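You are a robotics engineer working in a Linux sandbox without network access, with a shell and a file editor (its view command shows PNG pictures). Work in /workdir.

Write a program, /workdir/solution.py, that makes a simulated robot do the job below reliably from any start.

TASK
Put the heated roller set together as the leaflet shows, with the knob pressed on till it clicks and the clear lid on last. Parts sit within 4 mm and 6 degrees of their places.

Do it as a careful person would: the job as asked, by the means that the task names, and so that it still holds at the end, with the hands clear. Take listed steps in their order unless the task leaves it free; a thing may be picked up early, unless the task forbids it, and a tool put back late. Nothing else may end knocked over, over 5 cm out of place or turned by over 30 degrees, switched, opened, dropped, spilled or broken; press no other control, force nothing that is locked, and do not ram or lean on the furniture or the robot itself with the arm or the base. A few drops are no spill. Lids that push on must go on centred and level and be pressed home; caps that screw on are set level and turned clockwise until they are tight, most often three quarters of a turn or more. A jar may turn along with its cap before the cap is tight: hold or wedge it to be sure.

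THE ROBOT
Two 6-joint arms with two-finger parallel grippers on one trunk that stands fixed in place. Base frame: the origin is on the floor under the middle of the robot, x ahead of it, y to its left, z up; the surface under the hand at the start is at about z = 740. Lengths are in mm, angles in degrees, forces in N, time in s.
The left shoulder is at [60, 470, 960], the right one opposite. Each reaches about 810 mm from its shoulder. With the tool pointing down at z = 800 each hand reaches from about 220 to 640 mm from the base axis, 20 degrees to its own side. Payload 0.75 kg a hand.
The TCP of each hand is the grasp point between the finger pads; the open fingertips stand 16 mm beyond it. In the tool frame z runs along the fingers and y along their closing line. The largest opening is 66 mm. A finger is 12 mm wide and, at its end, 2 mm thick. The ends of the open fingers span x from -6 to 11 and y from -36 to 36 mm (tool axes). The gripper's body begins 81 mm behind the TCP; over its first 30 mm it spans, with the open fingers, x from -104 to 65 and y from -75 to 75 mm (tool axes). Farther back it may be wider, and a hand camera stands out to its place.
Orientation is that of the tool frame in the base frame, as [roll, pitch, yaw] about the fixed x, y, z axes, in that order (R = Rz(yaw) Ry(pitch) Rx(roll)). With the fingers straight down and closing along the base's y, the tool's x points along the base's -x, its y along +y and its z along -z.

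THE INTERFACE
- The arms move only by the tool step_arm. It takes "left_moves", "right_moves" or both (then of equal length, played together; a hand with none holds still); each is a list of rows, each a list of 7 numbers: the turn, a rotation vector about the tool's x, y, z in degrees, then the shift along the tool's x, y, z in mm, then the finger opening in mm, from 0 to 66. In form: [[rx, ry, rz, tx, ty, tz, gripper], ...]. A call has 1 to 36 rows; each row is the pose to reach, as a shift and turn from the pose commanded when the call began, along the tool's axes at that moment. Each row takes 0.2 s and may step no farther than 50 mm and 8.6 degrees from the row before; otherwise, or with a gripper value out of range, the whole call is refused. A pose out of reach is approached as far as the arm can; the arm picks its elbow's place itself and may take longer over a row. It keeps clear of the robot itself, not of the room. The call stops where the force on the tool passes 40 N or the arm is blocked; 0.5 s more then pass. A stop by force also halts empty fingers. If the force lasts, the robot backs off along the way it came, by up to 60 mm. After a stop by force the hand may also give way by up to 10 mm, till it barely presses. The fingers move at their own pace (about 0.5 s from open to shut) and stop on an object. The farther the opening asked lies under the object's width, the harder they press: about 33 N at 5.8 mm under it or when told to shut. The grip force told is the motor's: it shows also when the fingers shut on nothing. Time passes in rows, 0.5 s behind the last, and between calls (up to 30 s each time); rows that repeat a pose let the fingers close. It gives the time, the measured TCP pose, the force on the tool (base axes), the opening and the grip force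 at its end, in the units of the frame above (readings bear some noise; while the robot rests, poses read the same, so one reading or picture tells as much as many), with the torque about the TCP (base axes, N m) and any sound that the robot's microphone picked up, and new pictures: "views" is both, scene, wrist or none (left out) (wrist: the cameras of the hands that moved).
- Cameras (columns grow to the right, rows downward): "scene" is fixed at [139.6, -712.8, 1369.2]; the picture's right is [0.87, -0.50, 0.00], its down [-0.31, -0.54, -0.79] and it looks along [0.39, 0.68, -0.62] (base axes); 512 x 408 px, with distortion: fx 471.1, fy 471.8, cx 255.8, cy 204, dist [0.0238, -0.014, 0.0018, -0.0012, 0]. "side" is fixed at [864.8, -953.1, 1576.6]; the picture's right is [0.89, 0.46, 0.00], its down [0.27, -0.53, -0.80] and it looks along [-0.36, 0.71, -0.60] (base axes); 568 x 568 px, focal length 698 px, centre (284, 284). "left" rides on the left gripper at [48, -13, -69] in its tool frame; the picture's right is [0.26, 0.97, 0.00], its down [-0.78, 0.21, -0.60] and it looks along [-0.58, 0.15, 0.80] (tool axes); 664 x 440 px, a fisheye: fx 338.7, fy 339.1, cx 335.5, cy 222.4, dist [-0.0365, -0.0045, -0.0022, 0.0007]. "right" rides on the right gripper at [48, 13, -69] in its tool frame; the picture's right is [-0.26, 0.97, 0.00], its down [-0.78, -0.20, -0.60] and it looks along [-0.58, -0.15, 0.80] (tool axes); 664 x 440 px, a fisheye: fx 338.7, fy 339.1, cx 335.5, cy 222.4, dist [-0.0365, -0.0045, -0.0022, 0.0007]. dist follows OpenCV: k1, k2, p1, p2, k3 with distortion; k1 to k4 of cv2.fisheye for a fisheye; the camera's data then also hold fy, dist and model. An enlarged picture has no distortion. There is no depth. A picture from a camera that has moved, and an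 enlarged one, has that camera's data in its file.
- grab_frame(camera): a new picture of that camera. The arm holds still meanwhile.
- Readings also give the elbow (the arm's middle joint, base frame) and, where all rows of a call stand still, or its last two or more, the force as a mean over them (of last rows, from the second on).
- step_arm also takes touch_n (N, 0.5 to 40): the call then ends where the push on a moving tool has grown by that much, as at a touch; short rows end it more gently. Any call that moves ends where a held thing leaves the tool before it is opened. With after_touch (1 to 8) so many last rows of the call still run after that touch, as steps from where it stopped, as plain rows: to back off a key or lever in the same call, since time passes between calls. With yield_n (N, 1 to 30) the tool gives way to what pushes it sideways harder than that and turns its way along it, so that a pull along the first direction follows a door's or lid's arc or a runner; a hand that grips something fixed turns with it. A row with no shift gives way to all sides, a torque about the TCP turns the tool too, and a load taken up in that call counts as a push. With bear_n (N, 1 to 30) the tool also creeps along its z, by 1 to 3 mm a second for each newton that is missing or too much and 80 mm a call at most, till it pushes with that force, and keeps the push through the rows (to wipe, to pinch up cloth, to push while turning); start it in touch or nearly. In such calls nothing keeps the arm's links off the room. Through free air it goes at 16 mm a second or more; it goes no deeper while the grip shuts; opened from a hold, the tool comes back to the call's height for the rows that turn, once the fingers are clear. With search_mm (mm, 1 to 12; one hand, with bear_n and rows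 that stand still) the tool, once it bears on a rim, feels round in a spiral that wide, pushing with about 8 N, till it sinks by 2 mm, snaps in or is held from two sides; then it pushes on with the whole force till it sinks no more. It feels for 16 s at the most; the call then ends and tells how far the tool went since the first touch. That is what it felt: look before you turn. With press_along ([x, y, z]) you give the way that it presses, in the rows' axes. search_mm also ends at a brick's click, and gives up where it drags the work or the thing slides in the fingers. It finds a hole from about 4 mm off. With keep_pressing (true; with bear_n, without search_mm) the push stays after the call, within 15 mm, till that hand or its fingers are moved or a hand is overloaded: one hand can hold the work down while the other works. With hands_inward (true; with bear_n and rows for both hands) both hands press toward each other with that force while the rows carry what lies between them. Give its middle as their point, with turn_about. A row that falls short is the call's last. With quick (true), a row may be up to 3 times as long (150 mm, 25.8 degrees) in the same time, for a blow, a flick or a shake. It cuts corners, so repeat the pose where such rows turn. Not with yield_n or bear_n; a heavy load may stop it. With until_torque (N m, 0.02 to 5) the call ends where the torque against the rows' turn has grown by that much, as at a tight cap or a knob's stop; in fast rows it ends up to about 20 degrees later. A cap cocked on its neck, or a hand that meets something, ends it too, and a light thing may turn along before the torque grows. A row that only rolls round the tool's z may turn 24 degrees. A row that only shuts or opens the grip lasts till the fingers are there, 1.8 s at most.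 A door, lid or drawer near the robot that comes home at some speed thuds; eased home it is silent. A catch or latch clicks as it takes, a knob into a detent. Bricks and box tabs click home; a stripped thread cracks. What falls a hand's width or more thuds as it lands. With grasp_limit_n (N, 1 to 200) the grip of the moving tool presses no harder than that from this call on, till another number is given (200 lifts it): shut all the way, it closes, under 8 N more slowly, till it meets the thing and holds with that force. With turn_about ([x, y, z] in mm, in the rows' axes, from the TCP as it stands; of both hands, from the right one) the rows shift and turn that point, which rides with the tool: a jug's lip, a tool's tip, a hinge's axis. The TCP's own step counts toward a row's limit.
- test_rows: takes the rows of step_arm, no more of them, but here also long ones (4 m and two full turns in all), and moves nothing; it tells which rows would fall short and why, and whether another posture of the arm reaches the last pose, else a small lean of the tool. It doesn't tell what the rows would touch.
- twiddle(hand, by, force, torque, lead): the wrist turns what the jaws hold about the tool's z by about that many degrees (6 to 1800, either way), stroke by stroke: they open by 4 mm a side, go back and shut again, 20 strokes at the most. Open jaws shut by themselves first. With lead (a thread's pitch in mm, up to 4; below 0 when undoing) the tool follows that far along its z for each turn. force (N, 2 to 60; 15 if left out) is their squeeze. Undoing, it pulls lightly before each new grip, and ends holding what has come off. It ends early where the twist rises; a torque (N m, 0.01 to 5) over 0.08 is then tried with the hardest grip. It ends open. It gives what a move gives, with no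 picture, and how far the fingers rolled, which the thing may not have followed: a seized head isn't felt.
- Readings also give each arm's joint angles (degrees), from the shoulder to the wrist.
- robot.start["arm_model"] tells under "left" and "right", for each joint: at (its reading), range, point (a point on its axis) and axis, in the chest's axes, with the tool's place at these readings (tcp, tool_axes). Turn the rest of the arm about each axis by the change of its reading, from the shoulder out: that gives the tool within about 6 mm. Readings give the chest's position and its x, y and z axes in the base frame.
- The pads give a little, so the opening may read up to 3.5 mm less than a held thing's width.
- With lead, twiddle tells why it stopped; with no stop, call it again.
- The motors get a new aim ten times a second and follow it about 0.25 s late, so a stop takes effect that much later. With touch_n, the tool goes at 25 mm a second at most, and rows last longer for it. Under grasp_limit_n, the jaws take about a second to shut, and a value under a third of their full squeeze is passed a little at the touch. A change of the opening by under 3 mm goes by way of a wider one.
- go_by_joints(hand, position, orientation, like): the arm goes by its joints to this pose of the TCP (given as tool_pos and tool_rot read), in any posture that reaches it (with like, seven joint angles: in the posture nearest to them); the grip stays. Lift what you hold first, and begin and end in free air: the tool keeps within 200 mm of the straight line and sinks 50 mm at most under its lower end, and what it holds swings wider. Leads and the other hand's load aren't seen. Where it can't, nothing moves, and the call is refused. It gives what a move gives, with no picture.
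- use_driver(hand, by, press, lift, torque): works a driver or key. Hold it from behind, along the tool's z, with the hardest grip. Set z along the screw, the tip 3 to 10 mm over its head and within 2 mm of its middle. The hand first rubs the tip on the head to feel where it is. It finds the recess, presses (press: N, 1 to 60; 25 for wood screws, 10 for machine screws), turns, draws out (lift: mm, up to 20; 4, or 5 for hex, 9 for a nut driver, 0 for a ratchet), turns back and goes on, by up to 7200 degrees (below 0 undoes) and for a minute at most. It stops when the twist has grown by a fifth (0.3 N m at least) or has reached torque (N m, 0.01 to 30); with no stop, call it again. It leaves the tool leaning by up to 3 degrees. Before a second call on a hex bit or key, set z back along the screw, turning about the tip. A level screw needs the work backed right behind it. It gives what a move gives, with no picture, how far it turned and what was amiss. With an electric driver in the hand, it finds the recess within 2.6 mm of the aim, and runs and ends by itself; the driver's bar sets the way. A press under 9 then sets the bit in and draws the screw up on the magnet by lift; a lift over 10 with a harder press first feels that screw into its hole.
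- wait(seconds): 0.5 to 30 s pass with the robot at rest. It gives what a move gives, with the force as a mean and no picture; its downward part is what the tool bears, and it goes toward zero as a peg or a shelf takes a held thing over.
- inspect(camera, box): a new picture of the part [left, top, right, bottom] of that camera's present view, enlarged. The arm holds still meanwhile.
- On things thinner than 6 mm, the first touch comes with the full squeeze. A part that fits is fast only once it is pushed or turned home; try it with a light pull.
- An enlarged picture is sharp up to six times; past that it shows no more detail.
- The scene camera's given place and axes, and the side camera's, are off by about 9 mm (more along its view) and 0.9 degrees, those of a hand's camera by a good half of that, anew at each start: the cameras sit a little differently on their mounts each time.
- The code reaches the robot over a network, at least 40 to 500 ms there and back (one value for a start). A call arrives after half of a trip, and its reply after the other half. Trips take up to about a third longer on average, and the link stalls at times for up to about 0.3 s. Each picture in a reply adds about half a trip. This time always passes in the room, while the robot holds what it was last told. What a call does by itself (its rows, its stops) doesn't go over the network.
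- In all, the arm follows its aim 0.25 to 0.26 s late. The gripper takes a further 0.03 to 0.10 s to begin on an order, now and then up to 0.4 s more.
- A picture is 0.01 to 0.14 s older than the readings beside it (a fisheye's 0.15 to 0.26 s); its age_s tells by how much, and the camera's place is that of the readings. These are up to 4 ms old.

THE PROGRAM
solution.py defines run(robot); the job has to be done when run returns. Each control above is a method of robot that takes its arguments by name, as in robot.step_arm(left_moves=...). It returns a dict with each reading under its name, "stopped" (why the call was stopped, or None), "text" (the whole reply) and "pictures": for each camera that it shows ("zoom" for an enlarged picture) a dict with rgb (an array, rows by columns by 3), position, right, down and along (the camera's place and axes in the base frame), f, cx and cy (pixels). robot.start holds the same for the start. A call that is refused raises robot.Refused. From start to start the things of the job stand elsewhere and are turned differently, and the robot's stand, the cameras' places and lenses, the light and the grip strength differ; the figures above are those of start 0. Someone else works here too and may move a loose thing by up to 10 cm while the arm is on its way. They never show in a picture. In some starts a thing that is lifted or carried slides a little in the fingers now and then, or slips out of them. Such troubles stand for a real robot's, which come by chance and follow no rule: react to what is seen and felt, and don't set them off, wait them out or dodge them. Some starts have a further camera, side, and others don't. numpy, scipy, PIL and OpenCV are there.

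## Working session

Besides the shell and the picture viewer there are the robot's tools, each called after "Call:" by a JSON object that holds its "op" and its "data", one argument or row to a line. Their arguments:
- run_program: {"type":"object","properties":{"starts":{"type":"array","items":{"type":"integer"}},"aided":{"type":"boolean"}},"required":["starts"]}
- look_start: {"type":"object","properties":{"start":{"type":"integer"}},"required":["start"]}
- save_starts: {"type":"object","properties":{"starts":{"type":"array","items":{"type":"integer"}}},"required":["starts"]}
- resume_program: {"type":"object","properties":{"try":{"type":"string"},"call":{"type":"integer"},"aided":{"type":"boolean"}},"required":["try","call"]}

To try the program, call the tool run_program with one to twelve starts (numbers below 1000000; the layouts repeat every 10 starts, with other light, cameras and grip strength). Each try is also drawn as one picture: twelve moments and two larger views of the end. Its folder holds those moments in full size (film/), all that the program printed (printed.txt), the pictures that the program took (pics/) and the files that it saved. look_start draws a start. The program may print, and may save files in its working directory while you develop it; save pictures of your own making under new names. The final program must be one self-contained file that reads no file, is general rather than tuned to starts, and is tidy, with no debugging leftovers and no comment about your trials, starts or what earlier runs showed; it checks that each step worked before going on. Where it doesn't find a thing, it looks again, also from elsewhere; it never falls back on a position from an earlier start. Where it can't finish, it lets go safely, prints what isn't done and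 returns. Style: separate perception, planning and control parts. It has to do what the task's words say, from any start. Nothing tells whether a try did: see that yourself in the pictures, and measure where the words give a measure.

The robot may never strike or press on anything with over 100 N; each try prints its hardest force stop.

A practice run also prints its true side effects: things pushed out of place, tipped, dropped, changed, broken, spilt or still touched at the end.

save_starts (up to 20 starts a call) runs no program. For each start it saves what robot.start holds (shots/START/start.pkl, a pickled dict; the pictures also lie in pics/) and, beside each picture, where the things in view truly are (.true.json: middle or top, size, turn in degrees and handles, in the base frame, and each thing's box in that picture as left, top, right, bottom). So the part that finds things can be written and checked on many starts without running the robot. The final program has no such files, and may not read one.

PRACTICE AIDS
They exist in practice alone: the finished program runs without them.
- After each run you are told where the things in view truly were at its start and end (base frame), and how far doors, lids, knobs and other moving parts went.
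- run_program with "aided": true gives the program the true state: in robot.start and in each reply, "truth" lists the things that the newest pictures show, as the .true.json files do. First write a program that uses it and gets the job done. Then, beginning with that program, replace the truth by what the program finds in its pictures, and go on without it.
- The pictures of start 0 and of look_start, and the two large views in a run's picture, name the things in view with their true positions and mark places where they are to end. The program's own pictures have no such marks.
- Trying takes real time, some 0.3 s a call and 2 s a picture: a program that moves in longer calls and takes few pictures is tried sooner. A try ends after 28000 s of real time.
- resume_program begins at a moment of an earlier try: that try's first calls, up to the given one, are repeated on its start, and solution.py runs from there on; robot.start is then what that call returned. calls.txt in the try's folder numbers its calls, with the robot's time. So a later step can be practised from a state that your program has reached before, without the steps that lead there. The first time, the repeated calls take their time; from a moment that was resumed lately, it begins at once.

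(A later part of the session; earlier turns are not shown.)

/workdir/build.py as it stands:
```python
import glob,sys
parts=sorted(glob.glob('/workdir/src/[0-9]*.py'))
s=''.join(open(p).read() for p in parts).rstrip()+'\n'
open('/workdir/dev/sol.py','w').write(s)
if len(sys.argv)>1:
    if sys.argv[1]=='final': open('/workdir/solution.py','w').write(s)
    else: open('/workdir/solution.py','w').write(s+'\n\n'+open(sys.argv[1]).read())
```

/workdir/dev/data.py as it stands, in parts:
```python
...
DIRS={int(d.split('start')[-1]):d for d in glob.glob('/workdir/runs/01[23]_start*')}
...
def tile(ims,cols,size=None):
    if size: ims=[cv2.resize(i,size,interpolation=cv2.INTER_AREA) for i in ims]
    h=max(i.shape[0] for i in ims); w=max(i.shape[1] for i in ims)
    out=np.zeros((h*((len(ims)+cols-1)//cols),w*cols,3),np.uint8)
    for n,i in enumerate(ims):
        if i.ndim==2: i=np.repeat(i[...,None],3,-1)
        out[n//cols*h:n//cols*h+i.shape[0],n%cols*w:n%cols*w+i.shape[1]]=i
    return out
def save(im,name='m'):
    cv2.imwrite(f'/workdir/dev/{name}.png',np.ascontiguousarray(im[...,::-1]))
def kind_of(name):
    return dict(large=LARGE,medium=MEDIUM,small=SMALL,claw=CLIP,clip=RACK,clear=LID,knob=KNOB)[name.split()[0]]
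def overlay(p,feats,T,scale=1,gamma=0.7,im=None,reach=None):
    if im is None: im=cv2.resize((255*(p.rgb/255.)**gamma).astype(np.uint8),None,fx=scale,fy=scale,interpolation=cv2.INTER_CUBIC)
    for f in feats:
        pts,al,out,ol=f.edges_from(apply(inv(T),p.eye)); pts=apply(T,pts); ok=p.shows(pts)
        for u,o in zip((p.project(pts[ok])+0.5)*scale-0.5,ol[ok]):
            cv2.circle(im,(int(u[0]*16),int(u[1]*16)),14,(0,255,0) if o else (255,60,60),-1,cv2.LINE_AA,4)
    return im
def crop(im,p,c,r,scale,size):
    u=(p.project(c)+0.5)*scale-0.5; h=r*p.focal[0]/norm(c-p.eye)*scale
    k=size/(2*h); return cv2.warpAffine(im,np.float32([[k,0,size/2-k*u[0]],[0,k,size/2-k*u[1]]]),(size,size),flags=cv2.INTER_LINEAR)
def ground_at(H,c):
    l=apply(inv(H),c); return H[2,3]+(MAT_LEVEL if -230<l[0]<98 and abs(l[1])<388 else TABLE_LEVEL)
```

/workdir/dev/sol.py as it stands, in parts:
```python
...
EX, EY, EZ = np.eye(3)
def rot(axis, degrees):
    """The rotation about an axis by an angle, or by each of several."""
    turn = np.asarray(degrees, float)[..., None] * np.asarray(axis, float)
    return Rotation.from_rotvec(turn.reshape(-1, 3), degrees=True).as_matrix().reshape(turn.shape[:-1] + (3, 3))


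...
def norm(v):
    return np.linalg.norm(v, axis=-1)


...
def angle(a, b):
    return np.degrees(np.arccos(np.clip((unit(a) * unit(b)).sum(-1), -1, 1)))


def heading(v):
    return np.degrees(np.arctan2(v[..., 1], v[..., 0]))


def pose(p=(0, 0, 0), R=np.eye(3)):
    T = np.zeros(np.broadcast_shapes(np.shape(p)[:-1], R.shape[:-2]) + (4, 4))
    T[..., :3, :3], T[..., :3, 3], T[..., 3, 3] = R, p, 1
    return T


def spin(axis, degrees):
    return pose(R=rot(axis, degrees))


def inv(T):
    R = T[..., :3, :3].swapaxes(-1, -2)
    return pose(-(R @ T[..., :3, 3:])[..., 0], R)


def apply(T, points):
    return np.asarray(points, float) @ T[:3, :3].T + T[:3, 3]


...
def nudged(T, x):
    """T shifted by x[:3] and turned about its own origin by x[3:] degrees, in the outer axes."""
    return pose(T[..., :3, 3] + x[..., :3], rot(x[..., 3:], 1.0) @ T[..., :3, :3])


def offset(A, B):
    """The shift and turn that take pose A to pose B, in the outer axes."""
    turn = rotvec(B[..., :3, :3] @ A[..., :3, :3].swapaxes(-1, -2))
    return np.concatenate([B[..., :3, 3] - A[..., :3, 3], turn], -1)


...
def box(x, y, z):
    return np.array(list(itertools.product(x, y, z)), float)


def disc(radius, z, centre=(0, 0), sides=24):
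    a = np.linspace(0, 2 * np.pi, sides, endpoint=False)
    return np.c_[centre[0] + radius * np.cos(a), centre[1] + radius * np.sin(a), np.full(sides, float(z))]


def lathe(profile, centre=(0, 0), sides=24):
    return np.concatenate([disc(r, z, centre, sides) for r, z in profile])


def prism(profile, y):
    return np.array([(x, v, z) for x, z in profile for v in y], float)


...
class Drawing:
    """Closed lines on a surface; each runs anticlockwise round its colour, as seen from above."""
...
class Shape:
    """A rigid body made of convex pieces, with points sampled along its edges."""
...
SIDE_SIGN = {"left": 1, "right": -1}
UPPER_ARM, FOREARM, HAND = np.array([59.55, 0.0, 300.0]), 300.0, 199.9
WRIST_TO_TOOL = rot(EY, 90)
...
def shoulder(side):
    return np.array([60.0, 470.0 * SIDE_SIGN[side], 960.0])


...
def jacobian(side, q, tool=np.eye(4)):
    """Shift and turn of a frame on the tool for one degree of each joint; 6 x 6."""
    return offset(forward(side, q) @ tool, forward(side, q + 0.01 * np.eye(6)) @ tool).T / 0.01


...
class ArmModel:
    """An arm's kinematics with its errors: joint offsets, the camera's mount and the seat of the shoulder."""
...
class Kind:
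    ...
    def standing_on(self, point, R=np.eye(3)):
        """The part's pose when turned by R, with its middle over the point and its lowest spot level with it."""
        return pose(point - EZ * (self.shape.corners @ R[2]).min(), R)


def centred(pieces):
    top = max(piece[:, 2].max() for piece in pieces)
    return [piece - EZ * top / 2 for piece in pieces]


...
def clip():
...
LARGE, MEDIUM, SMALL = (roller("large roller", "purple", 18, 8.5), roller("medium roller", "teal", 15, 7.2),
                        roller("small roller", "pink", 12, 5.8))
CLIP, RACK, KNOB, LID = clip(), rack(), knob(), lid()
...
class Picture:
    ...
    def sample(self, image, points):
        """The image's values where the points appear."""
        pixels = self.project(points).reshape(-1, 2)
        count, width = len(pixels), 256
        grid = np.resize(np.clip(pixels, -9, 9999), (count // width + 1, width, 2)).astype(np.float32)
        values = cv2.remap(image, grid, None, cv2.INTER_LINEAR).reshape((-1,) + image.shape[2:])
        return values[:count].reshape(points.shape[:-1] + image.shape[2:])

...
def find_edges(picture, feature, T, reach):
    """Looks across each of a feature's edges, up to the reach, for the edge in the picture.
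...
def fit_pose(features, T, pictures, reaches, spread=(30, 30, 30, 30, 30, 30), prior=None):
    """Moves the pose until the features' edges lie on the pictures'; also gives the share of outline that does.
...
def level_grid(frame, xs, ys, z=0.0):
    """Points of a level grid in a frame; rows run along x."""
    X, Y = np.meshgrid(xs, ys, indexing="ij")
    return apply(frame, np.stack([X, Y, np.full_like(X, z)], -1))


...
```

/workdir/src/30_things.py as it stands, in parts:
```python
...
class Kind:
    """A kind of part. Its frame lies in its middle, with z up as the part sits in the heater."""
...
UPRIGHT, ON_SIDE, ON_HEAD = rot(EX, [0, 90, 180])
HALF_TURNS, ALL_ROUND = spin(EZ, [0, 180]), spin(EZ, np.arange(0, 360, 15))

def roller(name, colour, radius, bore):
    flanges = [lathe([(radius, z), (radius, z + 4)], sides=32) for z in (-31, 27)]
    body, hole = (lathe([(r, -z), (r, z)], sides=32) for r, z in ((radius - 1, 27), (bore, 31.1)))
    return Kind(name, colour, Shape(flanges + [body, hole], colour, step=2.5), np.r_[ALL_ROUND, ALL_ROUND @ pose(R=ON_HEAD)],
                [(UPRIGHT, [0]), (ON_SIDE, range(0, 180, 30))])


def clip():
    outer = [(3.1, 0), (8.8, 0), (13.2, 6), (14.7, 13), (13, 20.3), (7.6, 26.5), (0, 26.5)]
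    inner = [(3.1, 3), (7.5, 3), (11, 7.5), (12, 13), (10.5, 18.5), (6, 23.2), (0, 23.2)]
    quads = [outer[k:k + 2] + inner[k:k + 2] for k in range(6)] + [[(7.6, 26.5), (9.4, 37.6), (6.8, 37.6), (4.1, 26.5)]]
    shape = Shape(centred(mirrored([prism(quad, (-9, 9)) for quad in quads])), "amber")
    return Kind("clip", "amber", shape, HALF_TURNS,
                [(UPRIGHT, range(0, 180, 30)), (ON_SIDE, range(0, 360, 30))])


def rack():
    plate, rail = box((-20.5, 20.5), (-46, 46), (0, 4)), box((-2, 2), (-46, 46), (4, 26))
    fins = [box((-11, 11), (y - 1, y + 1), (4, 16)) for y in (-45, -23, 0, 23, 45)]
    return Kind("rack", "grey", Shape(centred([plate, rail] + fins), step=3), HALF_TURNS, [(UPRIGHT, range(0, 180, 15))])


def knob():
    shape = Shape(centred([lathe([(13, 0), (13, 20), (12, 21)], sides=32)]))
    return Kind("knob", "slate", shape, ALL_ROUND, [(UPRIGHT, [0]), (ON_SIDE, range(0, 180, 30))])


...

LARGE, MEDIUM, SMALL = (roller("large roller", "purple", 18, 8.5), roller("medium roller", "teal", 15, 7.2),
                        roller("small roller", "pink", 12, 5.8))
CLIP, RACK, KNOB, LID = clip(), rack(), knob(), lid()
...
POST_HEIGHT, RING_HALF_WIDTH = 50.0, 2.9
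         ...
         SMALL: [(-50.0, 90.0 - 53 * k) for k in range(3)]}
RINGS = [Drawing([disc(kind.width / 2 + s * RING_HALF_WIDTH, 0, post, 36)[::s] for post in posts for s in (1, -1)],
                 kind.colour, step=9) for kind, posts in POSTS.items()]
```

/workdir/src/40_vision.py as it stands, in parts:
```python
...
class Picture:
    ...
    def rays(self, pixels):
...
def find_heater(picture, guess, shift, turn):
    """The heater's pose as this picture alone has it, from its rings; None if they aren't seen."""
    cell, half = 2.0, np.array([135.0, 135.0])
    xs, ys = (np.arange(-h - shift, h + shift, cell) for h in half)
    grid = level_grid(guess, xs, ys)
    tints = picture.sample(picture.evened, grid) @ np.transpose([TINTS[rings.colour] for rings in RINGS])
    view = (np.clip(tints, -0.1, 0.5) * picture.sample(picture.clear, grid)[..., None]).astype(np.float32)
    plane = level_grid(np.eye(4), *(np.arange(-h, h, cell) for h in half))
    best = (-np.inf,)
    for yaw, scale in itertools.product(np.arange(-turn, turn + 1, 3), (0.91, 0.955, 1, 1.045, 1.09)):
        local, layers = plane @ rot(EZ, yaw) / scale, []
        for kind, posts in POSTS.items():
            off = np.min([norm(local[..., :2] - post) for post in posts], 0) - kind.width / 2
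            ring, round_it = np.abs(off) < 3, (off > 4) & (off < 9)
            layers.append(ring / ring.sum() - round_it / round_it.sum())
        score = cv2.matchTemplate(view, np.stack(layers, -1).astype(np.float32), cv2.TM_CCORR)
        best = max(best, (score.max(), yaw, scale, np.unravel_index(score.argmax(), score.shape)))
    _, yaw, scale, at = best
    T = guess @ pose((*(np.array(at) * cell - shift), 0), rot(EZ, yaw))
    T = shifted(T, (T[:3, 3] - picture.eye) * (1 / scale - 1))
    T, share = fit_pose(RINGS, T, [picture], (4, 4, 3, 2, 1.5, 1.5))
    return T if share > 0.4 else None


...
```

```bash
cd /workdir/dev; cat > k4.py <<'EOF'
from data import *
def chain(side,q,mis=None):
    m=-SIDE_SIGN[side]; I=[np.eye(4)]*6 if mis is None else [nudged(np.eye(4),x) for x in mis]
    T=pose(shoulder(side))@spin(EZ,m*q[:,0])@I[0]@spin(EY,q[:,1])@pose(UPPER_ARM)@I[1]@spin(EY,q[:,2]-90)@I[2]@pose(FOREARM*EX)@spin(EX,m*q[:,3])@I[3]@spin(EY,q[:,4])@I[4]@spin(EX,m*q[:,5])
    return T@pose(HAND*EX,WRIST_TO_TOOL)
def lastway(path):
    d=np.diff(path,axis=0); w=np.zeros(6)
    for x in d: w=np.clip(w+x/0.3,-1,1)
    return w
def prep(D,s):
    L=[l for l in D['log'] if l['side']==s]
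    q=np.array([l['q'] for l in L]); seen=np.array([l['seen'] for l in L]); way=np.array([lastway(l['came']) for l in L])
    load=np.array([jacobian(s,x,pose((0,0,-100)))[2] for x in q])/np.array([12.,10,6,2,2,2])
    lag=q-np.array([l['aim'] for l in L])
    return L,q,seen,way,load,lag
def fit(D,s,terms):
    L,q,seen,way,load,lag=prep(D,s)
    F=dict(way=way*0.2,load=load*0.5,sload=np.tanh(load*8)*0.2,gain=(q-q.mean(0))*0.01,sin=np.sin(np.radians(q))*0.4,cos=np.cos(np.radians(q))*0.4,sin2=np.sin(np.radians(2*q))*0.2,cos2=np.cos(np.radians(2*q))*0.2,lag=lag*0.3)
    use=[t for t in terms if t in F]
    def err(x):
        M=ArmModel(s,x[:18]*ArmModel.SPREAD); qq=q+M.errors[:6]
        for i,t in enumerate(use): qq=qq+F[t]*x[18+6*i:24+6*i]
        mis=x[-30:].reshape(5,6)*([1,1,1,0,0,0] if terms[-1]=='len' else [0,0,0,.3,.3,.3] if terms[-1]=='ax' else [1,1,1,.3,.3,.3]) if terms and terms[-1] in('len','ax','mis') else None
        return offset(D['H'],M.seat@chain(s,qq,mis)@M.mount@seen)
    n=18+6*len(use)+(30 if terms and terms[-1] in('len','ax','mis') else 0)
    r=least_squares(lambda x: np.r_[(err(x)/[.3,.3,.25,.08,.08,.05]).ravel(),x],np.zeros(n))
    return r.cost,err(r.x),r.x
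if __name__=='__main__':
  for k in (19,8):
    D=pickle.load(open(f'/workdir/runs/014_start{k}/data.pkl','rb'))
    for s in SIDE_SIGN:
        for terms in ([],['way'],['load'],['sload'],['gain'],['sin','cos'],['sin2','cos2'],['lag'],['len'],['ax']):
            c,E,x=fit(D,s,terms); print(k,s,terms,'%.0f'%c,E.std(0),x[18:30].round(1))
            if not terms:
                L=prep(D,s)[0]; print(' '.join('%s %s'%(l['tag'],e[:3].round(1)) for l,e in zip(L,E) if l['tag'][:3] in('rep','wai')))
EOF
OMP_NUM_THREADS=1 python3 k4.py
```

```text
19 left [] 206 [0.28 0.26 0.24 0.13 0.11 0.08] []
wait [-0.1  0.3 -0. ] rep+1 [-0.2 -0.3  0.5] rep-1 [-0.2  0.   0.2] rep+1 [-0.2 -0.3  0.3] rep-1 [0.3 0.  0.4] rep+1 [ 0.3 -0.2  0. ] rep-1 [ 0.1 -0.2  0.2] rep+1 [ 0.4 -0.3  0.3] rep-1 [-0.3  0.1  0. ]
19 left ['way'] 198 [0.27 0.27 0.23 0.13 0.11 0.07] [-0.  -0.  -0.1 -0.1  0.  -0. ]
19 left ['load'] 181 [0.26 0.22 0.21 0.12 0.1  0.07] [-0.   0.5 -0.4 -0.   0.5  0. ]
19 left ['sload'] 196 [0.28 0.24 0.23 0.13 0.11 0.07] [ 0.   0.1  0.2 -0.2  0.2  0. ]
19 left ['gain'] 174 [0.25 0.21 0.24 0.12 0.11 0.07] [-0.2 -0.2  0.  -0.1  0.1  0. ]
19 left ['sin', 'cos'] 159 [0.22 0.19 0.2  0.12 0.11 0.06] [-0.7 -0.4 -0.4 -0.1 -0.2  0.1 -0.1  0.  -0.   0.2 -0.2 -0.1]
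19 left ['sin2', 'cos2'] 166 [0.23 0.19 0.19 0.12 0.11 0.07] [-0.3 -0.5  0.1 -0.3 -0.2 -0.1  0.6  0.4  0.3  0.1  0.1 -0. ]
19 left ['lag'] 195 [0.27 0.25 0.21 0.13 0.11 0.08] [ 0.1  0.   0.1  0.4 -0.2 -0. ]
19 left ['len'] 191 [0.25 0.23 0.19 0.13 0.11 0.08] [-0.5 -0.2 -0.8 -0.  -0.   0.  -0.  -0.2 -0.6  0.   0.   0. ]
19 left ['ax'] 189 [0.29 0.23 0.24 0.13 0.11 0.06] [ 0.   0.   0.   0.1 -0.1  0.2  0.   0.  -0.  -0.2 -0.2 -0.3]
19 right [] 263 [0.33 0.6  0.37 0.09 0.07 0.08] []
wait [-0.1 -0.4  0.2] rep+1 [-0.5  1.1  0.1] rep-1 [-0.3  0.4  0.4] rep+1 [-0.6  0.8 -0.1] rep-1 [-0.4  0.5  0.3] rep+1 [ 0.1  0.4 -0. ] rep-1 [ 0.  -0.2 -0.1] rep+1 [-0.1  0.6  0. ] rep-1 [ 0.1  0.3 -0. ]
19 right ['way'] 247 [0.33 0.57 0.34 0.09 0.07 0.08] [ 0.   0.  -0.1  0.   0.   0. ]
19 right ['load'] 217 [0.39 0.47 0.34 0.08 0.07 0.07] [ 0.   0.1 -0.5 -0.2  0.8  0. ]
19 right ['sload'] 224 [0.36 0.5  0.36 0.08 0.07 0.07] [-0.  -0.1  0.2 -0.2  0.9  0. ]
19 right ['gain'] 233 [0.35 0.55 0.33 0.09 0.07 0.08] [-0.1 -0.  -0.1 -0.2  0.2  0. ]
19 right ['sin', 'cos'] 191 [0.25 0.48 0.29 0.08 0.08 0.07] [ 1.2 -0.8 -1.3 -0.4  0.7  0.1  0.8 -0.9 -0.7  0.4  0.2  0.1]
19 right ['sin2', 'cos2'] 189 [0.25 0.47 0.28 0.08 0.07 0.08] [ 0.9 -0.9 -0.7 -0.4  0.4  0.1 -0.2 -0.   0.4  0.2 -0.5  0. ]
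19 right ['lag'] 253 [0.33 0.59 0.36 0.09 0.07 0.08] [-0.  -0.   0.   0.1 -0.1 -0.1]
19 right ['len'] 219 [0.31 0.5  0.31 0.09 0.07 0.08] [-1.7  0.2 -0.1 -0.   0.  -0.   0.1  0.2 -0.3 -0.   0.   0. ]
19 right ['ax'] 231 [0.33 0.53 0.38 0.09 0.07 0.07] [-0.  -0.  -0.  -0.7  0.1 -0.1  0.   0.  -0.  -0.1 -0.2  0.2]
8 left [] 329 [0.48 0.43 0.31 0.15 0.1  0.09] []
wait [-0.9  0.3  0.1] rep+1 [ 0.6 -0.5 -0.5] rep-1 [ 0.5 -0.1 -0.7] rep+1 [ 0.8 -0.9 -0.5] rep-1 [ 0.5 -0.6 -0.4] rep+1 [-0.5  0.3  0.3] rep-1 [-1.   0.3  0.3] rep+1 [-0.6  0.1  0.2] rep-1 [-0.7  0.3  0.3]
8 left ['way'] 322 [0.48 0.42 0.31 0.15 0.11 0.09] [-0.   0.  -0.  -0.   0.   0.1]
8 left ['load'] 315 [0.49 0.4  0.28 0.15 0.1  0.09] [ 0.   0.3 -0.8 -0.4  0.3  0. ]
8 left ['sload'] 312 [0.48 0.39 0.29 0.15 0.1  0.09] [ 0.  -0.   0.   0.   0.3  0. ]
8 left ['gain'] 299 [0.44 0.39 0.29 0.15 0.11 0.09] [ 0.3  0.1  0.2 -0.2  0.2  0. ]
8 left ['sin', 'cos'] 273 [0.43 0.35 0.28 0.14 0.11 0.08] [-0.3  0.2 -0.  -0.3 -1.2  0.2 -0.6  0.1 -0.2  0.3 -0.8 -0.1]
8 left ['sin2', 'cos2'] 286 [0.42 0.35 0.27 0.15 0.11 0.09] [-0.4  0.  -0.1 -0.3 -0.9  0.1 -0.1 -0.  -0.1  0.2  0.4 -0. ]
8 left ['lag'] 323 [0.48 0.42 0.3  0.15 0.11 0.09] [ 0.1 -0.  -0.   0.1 -0.1 -0.1]
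8 left ['len'] 237 [0.27 0.25 0.22 0.15 0.1  0.09] [-0.5 -0.8 -0.6  0.   0.  -0.  -0.  -0.8 -0.3  0.  -0.   0. ]
8 left ['ax'] 210 [0.31 0.29 0.24 0.15 0.1  0.06] [ 0.   0.  -0.  -0.5  0.1  0.2 -0.   0.   0.  -0.8 -0.   0.1]
8 right [] 112 [0.22 0.26 0.24 0.07 0.09 0.05] []
wait [ 0.7  0.  -0.3] rep+1 [ 0.1 -0.3 -0. ] rep-1 [-0.2 -0.2  0.1] rep+1 [ 0.  -0.5  0.3] rep-1 [-0.1 -0.4  0.7] rep+1 [-0.  -0.1  0.2] rep-1 [-0.   0.2  0. ] rep+1 [ 0.2 -0.   0.2] rep-1 [0. 0. 0.]
8 right ['way'] 107 [0.22 0.26 0.22 0.07 0.08 0.05] [-0.  -0.   0.  -0.   0.   0.1]
8 right ['load'] 107 [0.22 0.25 0.24 0.07 0.09 0.05] [ 0.  -0.1  0.6  0.5  0.3  0. ]
8 right ['sload'] 109 [0.23 0.25 0.25 0.07 0.08 0.05] [-0.  -0.  -0.   0.2  0.2  0. ]
8 right ['gain'] 104 [0.24 0.23 0.23 0.07 0.09 0.05] [-0.4 -0.1 -0.1  0.1 -0.   0. ]
8 right ['sin', 'cos'] 99 [0.21 0.23 0.23 0.07 0.09 0.04] [-1.  -0.3  0.1  0.1  0.   0.1 -0.4 -0.1  0.2  0.1  0.  -0. ]
8 right ['sin2', 'cos2'] 96 [0.22 0.23 0.23 0.07 0.09 0.04] [-0.5 -0.3  0.3  0.3  0.   0.2  0.6  0.2  0.1 -0.   0.  -0. ]
8 right ['lag'] 104 [0.22 0.25 0.21 0.07 0.08 0.05] [ 0.   0.  -0.1 -0.1 -0.1 -0.2]
8 right ['len'] 99 [0.2  0.2  0.21 0.07 0.08 0.05] [-0.2  0.3  0.3  0.  -0.   0.  -0.   0.3 -0.4  0.   0.  -0. ]
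8 right ['ax'] 100 [0.19 0.18 0.23 0.07 0.08 0.05] [ 0.  -0.  -0.  -0.5  0.1 -0.  -0.  -0.  -0.   0.2  0.   0.2]
```

```bash
cd /workdir/dev; cat > k5.py <<'EOF'
from k4 import *
def fit2(D,s,pri,train):
    L,q,seen,way,load,lag=prep(D,s)
    sp=np.r_[ArmModel.SPREAD,np.tile([pri[0]]*3+[pri[1]]*3,5),[pri[2]]*12,[pri[3]]*6,pri[4]]
    act=sp>0
    def err(y,i=slice(None)):
        x=np.zeros(len(sp)); x[act]=y*sp[act]
        M=ArmModel(s,x[:18]); r=np.radians(q[i]); qq=q[i]+x[:6]+np.sin(r)*x[48:54]+np.cos(r)*x[54:60]+load[i]*x[60:66]
        se=seen[i].copy(); se[:,2,3]*=1+x[66]
        return offset(D['H'],M.seat@chain(s,qq,x[18:48].reshape(5,6))@M.mount@se)
    r=least_squares(lambda x: np.r_[(err(x,train)/[.25,.25,.2,.08,.08,.05]).ravel(),x],np.zeros(act.sum()))
    return r.cost,err(r.x),r.x[-1]*sp[act][-1]
for pri in ([0,0,0,0,0],[0,0,0,0,.005],[.5,.12,0,0,0],[.5,.12,.2,0,0],[.5,.12,.2,.2,0],[.5,.12,.2,.2,.003]):
    out=[]
    for k in (19,8):
        D=pickle.load(open(f'/workdir/runs/014_start{k}/data.pkl','rb'))
        for s in SIDE_SIGN:
            n=8 if s=='left' else 7
            c,E,f=fit2(D,s,pri,slice(None)); r=['%3.0f %.2f'%(c,np.sqrt((E[:,:2]**2).sum(1).mean()))+(' f%.4f'%f if pri[4] else '')]
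            for tr in (n,n+7):
                c,E,f=fit2(D,s,pri,slice(0,tr)); r.append('%.2f'%np.sqrt((E[n+7:n+27,:2]**2).sum(1).mean()))
            out.append(' '.join(r))
    print(pri,' | '.join(out))
EOF
OMP_NUM_THREADS=1 python3 k5.py
```

```text
[0, 0, 0, 0, 0] 232 0.38 0.47 0.44 | 336 0.68 0.76 0.61 | 391 0.64 0.71 0.64 | 135 0.34 0.39 0.37
[0, 0, 0, 0, 0.005] 226 0.38 f0.0027 0.47 0.45 | 333 0.68 f0.0023 0.77 0.66 | 382 0.61 f-0.0036 0.68 0.64 | 133 0.34 f0.0018 0.39 0.37
[0.5, 0.12, 0, 0, 0] 200 0.33 0.56 0.44 | 255 0.54 0.74 0.58 | 227 0.36 0.51 0.46 | 106 0.23 0.32 0.31
[0.5, 0.12, 0.2, 0, 0] 159 0.26 0.47 0.38 | 194 0.44 0.89 0.48 | 203 0.31 0.52 0.43 |  95 0.21 0.36 0.30
[0.5, 0.12, 0.2, 0.2, 0] 157 0.26 0.48 0.39 | 173 0.40 1.00 0.54 | 202 0.31 0.54 0.42 |  95 0.21 0.39 0.30
[0.5, 0.12, 0.2, 0.2, 0.003] 156 0.26 f-0.0014 0.48 0.39 | 171 0.40 f0.0036 0.97 0.60 | 202 0.30 f0.0011 0.54 0.42 |  94 0.21 f-0.0007 0.39 0.30
```

```bash
cd /workdir/dev; cat > f1.py <<'EOF'
from data import *
res=[]
for k in sorted(DIRS,key=lambda k:k%10):
    D=load(k); C=[p for p in D['P'] if p.tag=='close']; off=None; rows=[]
    for a,b in zip(C[::2],C[1::2]):
        t=a.extra; K=kind_of(t['name']); c=np.array(t['centre']); t0=time.time()
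        spot=np.r_[c[:2]+(D['H'][:2,3]-([566,68] if k!=5 else [616,26]))+[2,-2],ground_at(D['H'],c)]
        Rs=K.rests if K is not LID else [rot(EZ,t['yaw']+90)]
        sp=(10,10,4,10,10,20)
        F=[fit_pose(K.features,K.standing_on(spot,R),[a,b],(10,6,3),sp) for R in Rs]
        F.sort(key=lambda f:-f[1])
        G=[fit_pose(K.features,T,[a,b],(4,2,1.5,1.5),sp) for T,s in F[:3]]; G.sort(key=lambda f:-f[1]); T,s=G[0]
        print(k,K.name,'d',T[:3,3]-c,'tilt %.1f'%angle(T[:3,2],EZ),t['tilt'],'yaw %.1f'%((heading(T[:3,0])-t['yaw']+45)%90-45) if K.name[-6:]!='roller' else '','share %.2f'%s,'%.1fs'%(time.time()-t0))
        res.append((k,K.name,T,s,D['P'].index(a)))
pickle.dump(res,open('f1.pkl','wb'))
EOF
OMP_NUM_THREADS=1 python3 f1.py > f1.txt; awk '$(NF-1)<0.7' f1.txt; cat > f2.py <<'EOF'
from data import *
res=pickle.load(open('f1.pkl','rb')); ims=[]
def show(k,name,n=0,two=False):
    r=[r for r in res if r[0]==k and r[1]==name][n]; D=load(k); K={x.name:x for x in (LARGE,MEDIUM,SMALL,CLIP,RACK,LID)}[name]
    for p in D['P'][r[4]:r[4]+1+two][-1:]:
        ims.append(crop(overlay(p,K.features,r[2],3),p,r[2][:3,3],K.radius*1.05,3,520))
if __name__=='__main__':
    show(0,'large roller',0,True);show(0,'large roller',1);show(0,'medium roller',0,True);show(0,'small roller');show(11,'rack',0,True);show(14,'rack')
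    save(tile(ims,3))
EOF
python3 f2.py
```

```text
0 medium roller d [-5.2   1.06  0.29] tilt 0.8 0  share 0.60 0.2s
0 large roller d [-5.7  -1.89 -0.22] tilt 1.5 0  share 0.57 0.1s
11 rack d [-1.88 -0.18  1.37] tilt 2.1 0 yaw 0.2 share 0.57 0.3s
11 large roller d [-2.45 -1.09  0.04] tilt 1.0 0  share 0.48 0.1s
2 large roller d [-1.07  0.12  1.1 ] tilt 1.3 0  share 0.54 0.1s
13 large roller d [-2.25 -1.59  0.69] tilt 1.0 0  share 0.57 0.2s
13 large roller d [-2.45 -2.65 -1.24] tilt 91.6 90  share 0.66 0.1s
13 large roller d [-2.28 -3.51 -1.14] tilt 1.4 0  share 0.49 0.2s
14 rack d [-1.06  1.88  2.12] tilt 1.7 0 yaw 0.2 share 0.68 0.3s
14 large roller d [ 0.17  0.51 -0.29] tilt 0.9 0  share 0.56 0.2s
5 clip d [ 0.38 -3.25 -0.07] tilt 4.7 0 yaw 39.4 share 0.28 0.3s
5 large roller d [ 3.18  8.78 -0.73] tilt 1.2 0  share 0.53 0.1s
6 large roller d [5.8  2.13 0.02] tilt 1.3 0  share 0.47 0.2s
6 large roller d [6.86 1.86 0.1 ] tilt 89.6 90  share 0.66 0.1s
17 large roller d [-2.9   0.16 -0.85] tilt 1.1 0  share 0.51 0.1s
8 small roller d [ 4.49 -5.78 -0.85] tilt 0.3 0  share 0.68 0.2s
8 large roller d [ 1.77 -8.7  -0.51] tilt 1.0 0  share 0.52 0.1s
19 large roller d [12.31 -0.17  0.84] tilt 0.2 0  share 0.52 0.1s
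```

View /workdir/dev/m.png

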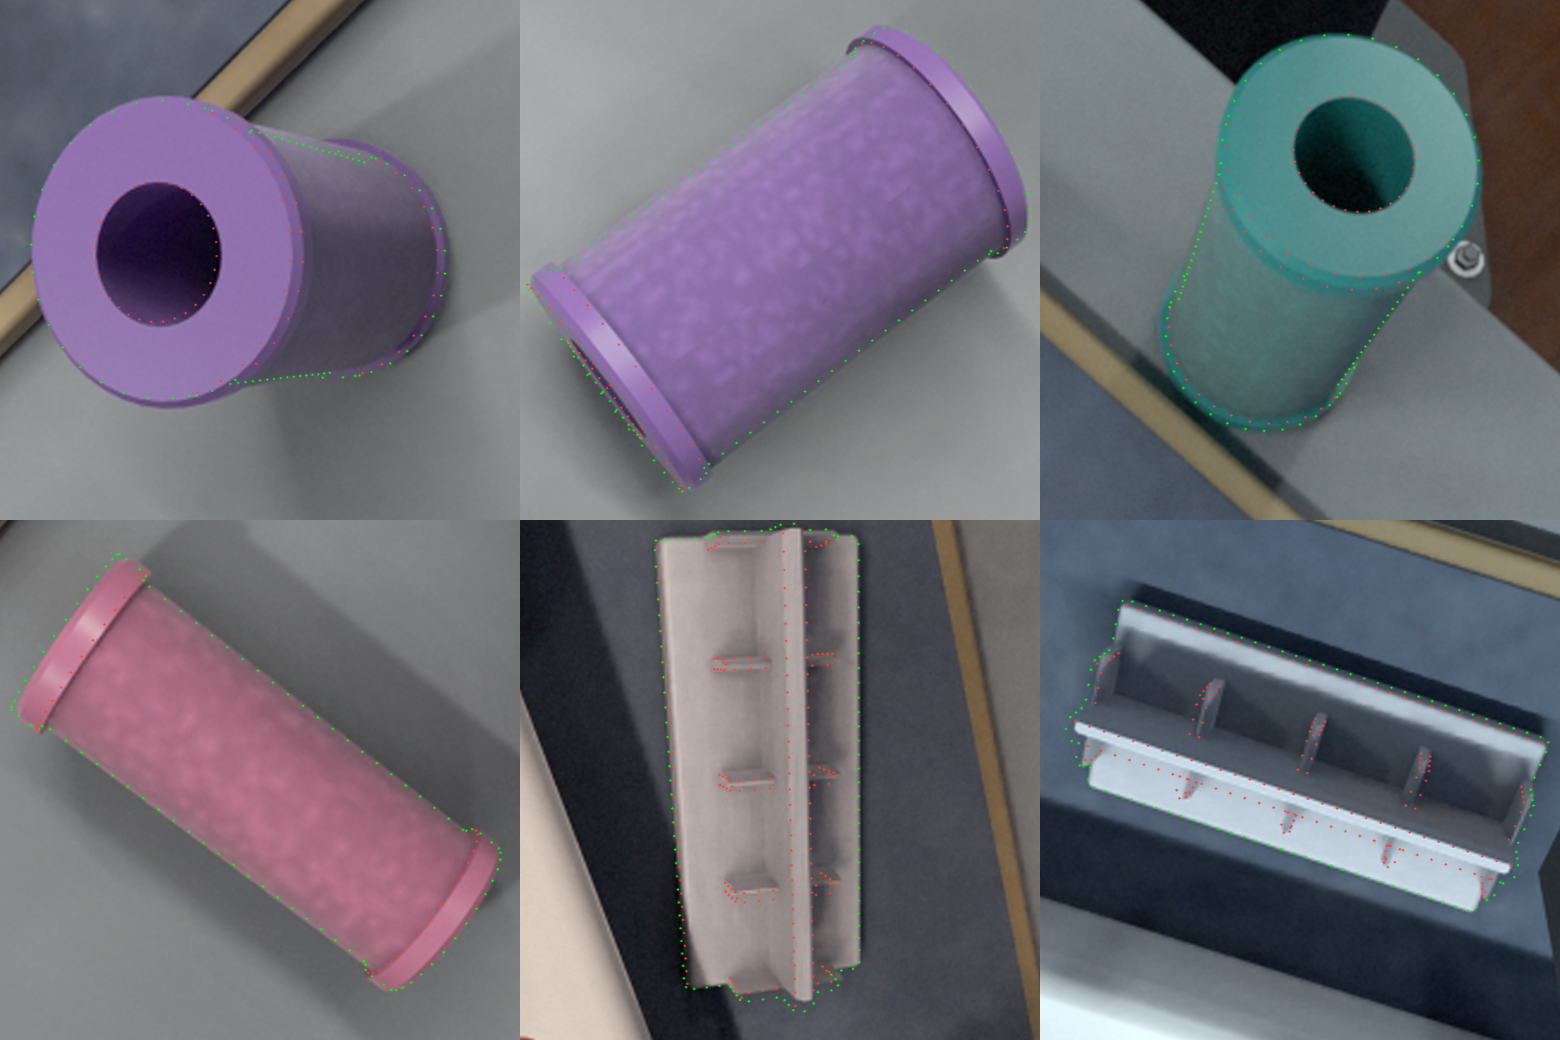

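```bash
cd /workdir/dev; cat > f3.py <<'EOF'
from data import *
res=pickle.load(open('f1.pkl','rb')); DD={k:load(k) for k in DIRS}
def quality(feats,items,refit=True):
    tot=[]
    for it in items:
        T,P=it
        T,s=fit_pose(feats,T,P,(2,1.2),(10,10,10,10,10,10)); it[0]=T
        pts,out,miss,st,blur,ol=map(np.concatenate,zip(*[find_edges(p,f,T,1.5) for p in P for f in feats]))
        w=np.where(ol,1,0.5)*(st>0.3)
        tot.append((w*np.exp(-(miss/0.35)**2/2)).sum()/w.sum())
    return np.mean(tot)
def tune(make,x,items,steps=(0.6,0.3,0.15)):
    x=np.array(x,float); quality(make(x),items); best=quality(make(x),items); print('start',best.round(3))
    for st in steps:
        for j in range(len(x)):
            for d in (st,-st):
                moved=False
                while True:
                    y=x.copy(); y[j]+=d; v=quality(make(y),[list(i) for i in items])
                    if v>best+0.001: x,best,moved=y,v,True; quality(make(x),items)
                    else: break
                if moved: break
        print(x,best.round(3),flush=True)
def items(name,n=7):
    r=sorted([r for r in res if r[1]==name and r[3]>0.45],key=lambda r:-r[3])[:n]
    return [[r[2],DD[r[0]]['P'][r[4]:r[4]+2]] for r in r]
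def rol(col):
    def make(x):
        R,r,b,t,c,h=x; c=max(c,0.02)
        fl=[lathe([(R-c,s*h),(R,s*(h-c)),(R,s*(h-t))],sides=32) for s in (1,-1)]
        return [Shape(fl+[lathe([(r,-h+t),(r,h-t)],sides=32),lathe([(b,-h-.1),(b,h+.1)],sides=32)],col,2.5)]
    return make
def rk(x):
    w,l,t,rw,rl,h,fw,fh,pitch,ft=x
    return [Shape(centred([box((-w,w),(-l,l),(0,t)),box((-rw,rw),(-rl,rl),(t,h))]+[box((-fw,fw),(y*pitch-ft,y*pitch+ft),(t,fh)) for y in (-2,-1,0,1,2)]),step=3)]
if sys.argv[1]=='a':
    for K,b in ((LARGE,8.5),(MEDIUM,7.2),(SMALL,5.8)):
        print(K.name); r=K.width/2; tune(rol(K.colour),[r+.8,r-.2,b,4,0.5,31],items(K.name,10))
else:
    tune(rk,[20.5,46,4,2,45,26,11,16,22,1],items('rack',8))
EOF
(OMP_NUM_THREADS=1 python3 f3.py a > fa.txt &) ; OMP_NUM_THREADS=1 python3 f3.py b; sleep 100; cat fa.txt
```

```text
start 0.597
[20.5 45.4  3.4  2.6 45.  26.6 11.6 16.6 22.   1. ] 0.63
[20.5 44.5  3.4  2.9 45.  26.6 11.6 16.6 22.   1. ] 0.647
[20.5  44.65  3.4   2.9  45.   26.75 11.6  16.6  22.    1.  ] 0.65
large roller
start 0.662
[18.8 17.8  8.5  4.6  0.5 31. ] 0.666
[18.8 17.8  8.8  4.3  0.5 31. ] 0.683
[18.95 17.65  8.65  4.3   0.8  31.  ] 0.723
medium roller
start 0.698
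[15.8 14.2  7.2  4.   1.1 31. ] 0.739
[15.8 14.5  6.9  4.   1.1 31. ] 0.746
[15.8  14.5   7.05  4.    1.1  31.  ] 0.759
small roller
start 0.589
[12.2 11.2  5.8  4.   0.5 31. ] 0.765
[12.5 11.2  5.8  4.   1.1 31. ] 0.823
[12.5  11.2   5.65  4.15  1.1  31.  ] 0.829
```

```bash
cd /workdir/dev; cat > f4.py <<'EOF'
from data import *
res=pickle.load(open('f1.pkl','rb')); ims=[]
for r in res:
    if r[1]!='rack': continue
    D=load(r[0]); T=r[2]
    for i in (r[4],r[4]+1):
        p=D['P'][i]; e=apply(inv(T),p.eye); full=D['pics'][i]
        p.rgb=full['rgb']; p.focal=full['focal']; p.centre=full['centre']
        ims.append((abs(e[0])/norm(e),r[0],e,p,T))
ims.sort(key=lambda x:x[0]); out=[]
for _,k,e,p,T in ims[:4]+ims[-2:]:
    print(k,e)
    s=np.sign(e[1])
    g=level_grid(T,np.arange(-25,25,0.1),s*np.arange(0,50,0.1),13)
    v=p.sample(p.rgb,g).astype(float); v=np.clip(v/np.percentile(v,99.5),0,1)**0.9
    im=(255*v).astype(np.uint8).copy()
    for t in range(0,500,10): im[t,:5 if t%50 else 12]=(0,255,0); im[:5 if t%50 else 12,t]=(0,255,0)
    out.append(im)
save(tile(out,3))
EOF
python3 f4.py
```

```text
2 [ -0.3   51.8  190.75]
0 [ -6.19 -87.2  179.49]
8 [ 12.45 -44.57 189.2 ]
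5 [-19.64  37.63 191.73]
13 [-93.2   81.51 158.82]
19 [-118.32   31.05  157.38]
```

View /workdir/dev/m.png

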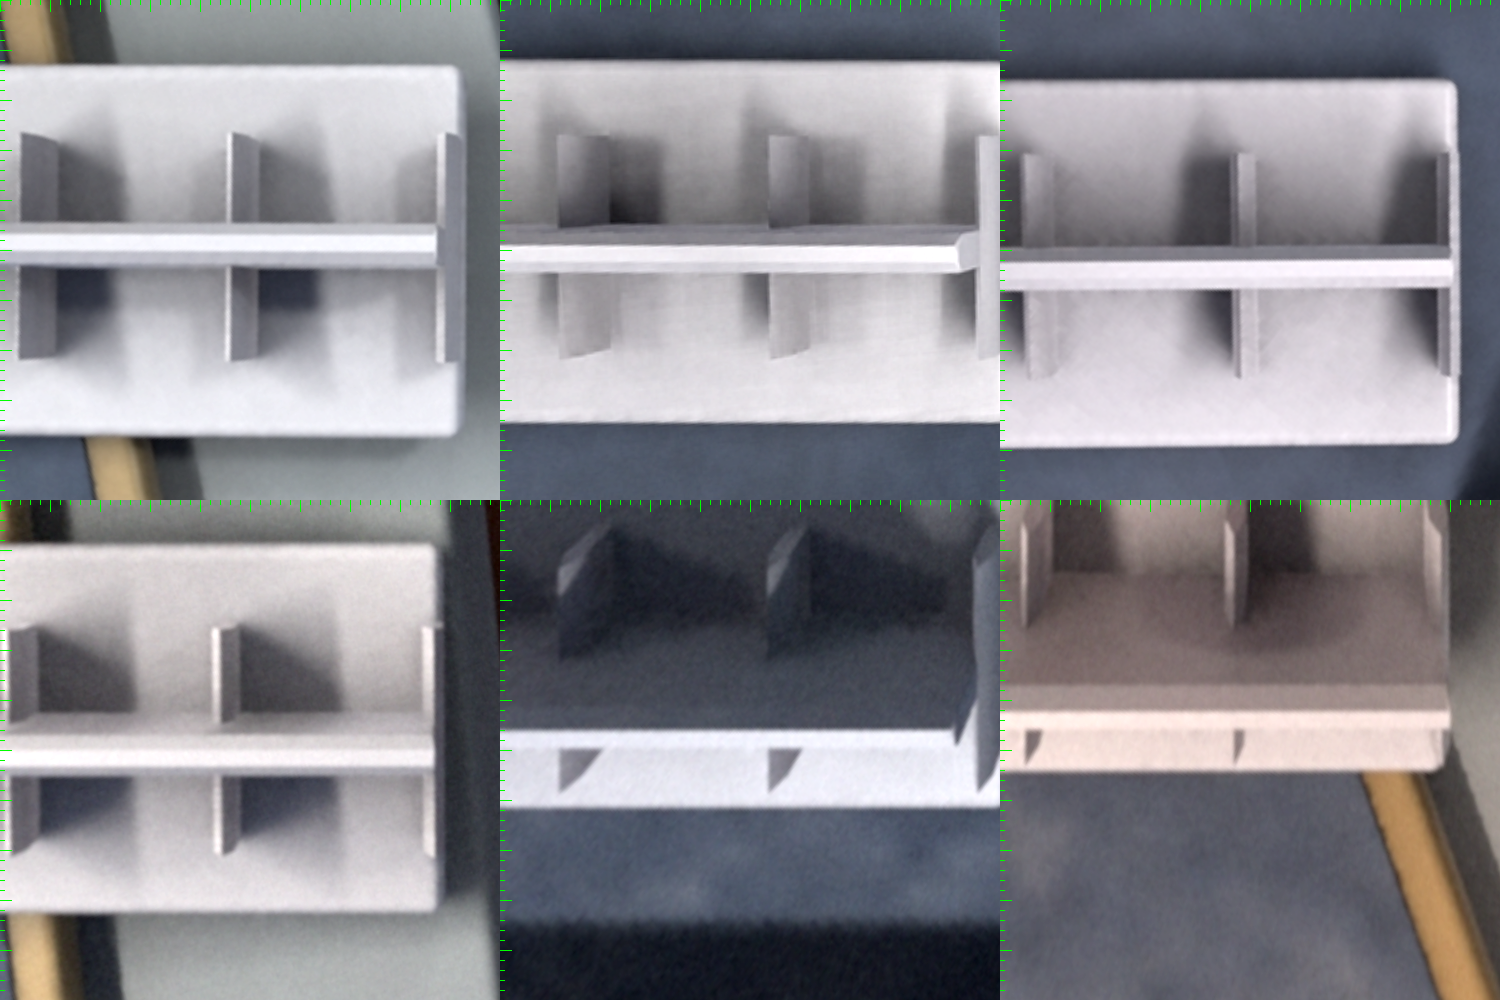

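```bash
cd /workdir; python3 - <<'EOF'
s=open('src/30_things.py').read()
a=s.index('def roller('); b=s.index('def clip():')
s=s[:a]+'''def roller(name, colour, radius):
    flanges = [lathe([(radius - 1, 31 * s), (radius, 30 * s), (radius, 26.8 * s)], sides=32) for s in (1, -1)]
    body, bore = (lathe([(r, -z), (r, z)], sides=32) for r, z in ((radius - 1.3, 26.8), (0.45 * radius, 31.1)))
    return Kind(name, colour, Shape(flanges + [body, bore], colour, step=2.5), np.r_[ALL_ROUND, ALL_ROUND @ pose(R=ON_HEAD)],
                [(UPRIGHT, [0]), (ON_SIDE, range(0, 180, 30))])


'''+s[b:]
a=s.index('def rack():'); b=s.index('def knob():')
s=s[:a]+'''def rack():
    plate = box((-20.5, 20.5), (-45.8, 45.8), (0, 3.6))
    rail = prism([(s * x, z) for x, z in ((2.1, 3.6), (2.1, 23), (0.9, 26)) for s in (1, -1)], (-44, 44))
    fins = [np.r_[box((-12, 12), (y - 1, y + 1), (3.6, 12)), box((-12, 12), [y], [17])] for y in range(-44, 45, 22)]
    return Kind("rack", "grey", Shape(centred([plate, rail] + fins), step=3), HALF_TURNS, [(UPRIGHT, range(0, 180, 15))])


'''+s[b:]
s=s.replace('''LARGE, MEDIUM, SMALL = (roller("large roller", "purple", 18, 8.5), roller("medium roller", "teal", 15, 7.2),
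                        roller("small roller", "pink", 12, 5.8))''','''LARGE, MEDIUM, SMALL = (roller("large roller", "purple", 18.9), roller("medium roller", "teal", 15.8),
                        roller("small roller", "pink", 12.6))''')
s=s.replace('''RINGS = [Drawing([disc(kind.width / 2 + s * RING_HALF_WIDTH, 0, post, 36)[::s]''','''RING_RADIUS = {LARGE: 18.0, MEDIUM: 15.0, SMALL: 12.0}
RINGS = [Drawing([disc(RING_RADIUS[kind] + s * RING_HALF_WIDTH, 0, post, 36)[::s]''')
open('src/30_things.py','w').write(s)
s=open('src/40_vision.py').read()
s=s.replace("- kind.width / 2","- RING_RADIUS[kind]")
open('src/40_vision.py','w').write(s)
EOF
python3 build.py; cd dev; cat > g4.py <<'EOF'
from data import *
import warnings; warnings.simplefilter('ignore')
for k in (0,17,5,8):
    D=load(k); H=D['H']; P=[p for p in D['P'] if p.tag!='close']
    def prof(g,axis):
        V=[]
        for p in P:
            v=p.sample(p.rgb.astype(np.float32),g); ok=(p.sample(p.clear,g)>.99)&(norm(g-p.eye)<380)
            v[~ok]=np.nan; V.append(v)
        return np.nanmedian(np.nanmedian(V,0),axis)
    def peak(x,c):
        t=np.nan_to_num((c[:,0]-c[:,2])/c.mean(1)); i=t.argmax(); h=t>(t[i]+np.median(t))/2; return x[h].min(),x[h].max()
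    x=np.arange(-245,-210,.5); a=peak(x,prof(level_grid(H,x,np.arange(-350,350,5),-45),1))
    x=np.arange(80,112,.5); b=peak(x,prof(level_grid(H,x,np.arange(-370,-150,5),-45),1))
    x=np.arange(-405,-370,.5); c=peak(x,prof(level_grid(H,np.arange(-200,80,5),x,-45),0))
    x=np.arange(370,405,.5); d=peak(x,prof(level_grid(H,np.arange(-220,-140,5),x,-45),0))
    x=np.arange(-300,-260,.5); t=prof(level_grid(H,x,np.arange(-350,350,5),-53),1)[:,1]; e=x[np.nanargmax(np.diff(t))]
    x=np.arange(-640,-580,.5); t=prof(level_grid(H,np.arange(-250,0,5),x,-53),1-1)[:,1]; f=x[np.nanargmax(np.diff(t))]
    print(k,np.array([a,b,c,d]).ravel(),e,f)
D=load(0); P=[p for p in D['P'] if p.tag=='survey']; H=D['H']
def tri(obs):
    A=np.zeros((3,3));b=np.zeros(3)
    for i,u,v in obs:
        p=P[i]; px=(np.array([u-531*(i%3),v-352*(i//3)])+.5)*1.25-.5; r=p.rays(px); M=np.eye(3)-np.outer(r,r); A+=M; b+=M@p.eye
    return apply(inv(H),np.linalg.solve(A,b))
def onplane(i,u,v,z):
    p=P[i]; px=(np.array([u-531*(i%3),v-352*(i//3)])+.5)*1.25-.5; r=p.rays(px); return apply(inv(H),p.eye+r*(H[2,3]+z-p.eye[2])/r[2])
print('leaflet foot left',onplane(2,1400,138,-53),onplane(3,231,460,-53),'right',onplane(7,866,899,-53))
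print('top left',tri([(2,1395,347),(3,208,697)]))
print('basket rim',tri([(9,275,1135),(10,852,1232),(11,1388,1293),(8,1222,820)]),tri([(9,287,1293),(10,866,1346),(11,1400,1372),(8,1255,956)]),tri([(9,127,1172),(10,733,1281),(11,1298,1339),(8,1116,858)]))
print('basket foot',onplane(11,1385,1292,-53),onplane(10,850,1232,-53))
EOF
python3 g4.py
```

```text
0 [-228.  -221.5   97.   103.5 -391.5 -384.5  384.5  389.5] -277.0 -618.5
17 [-227.5 -221.    96.5  102.  -391.  -384.   384.5  389.5] -277.0 -617.0
5 [-229.5 -221.5   97.   101.5 -390.5 -385.   385.   391. ] -282.0 -599.0
8 [-228.5 -221.    97.   102.  -390.  -384.5  385.5  390.5] -276.5 -588.5
leaflet foot left [159.43 268.57 -53.  ] [157.2  267.61 -53.  ] right [ 150.78 -149.7   -53.  ]
top left [301.17 266.85 212.6 ]
basket rim [ 110.56 -432.65  -29.55] [ 329.15 -434.07   41.3 ] [ 102.51 -598.32   37.68]
basket foot [ 130.96 -436.97  -53.  ] [ 130.99 -430.68  -53.  ]
```

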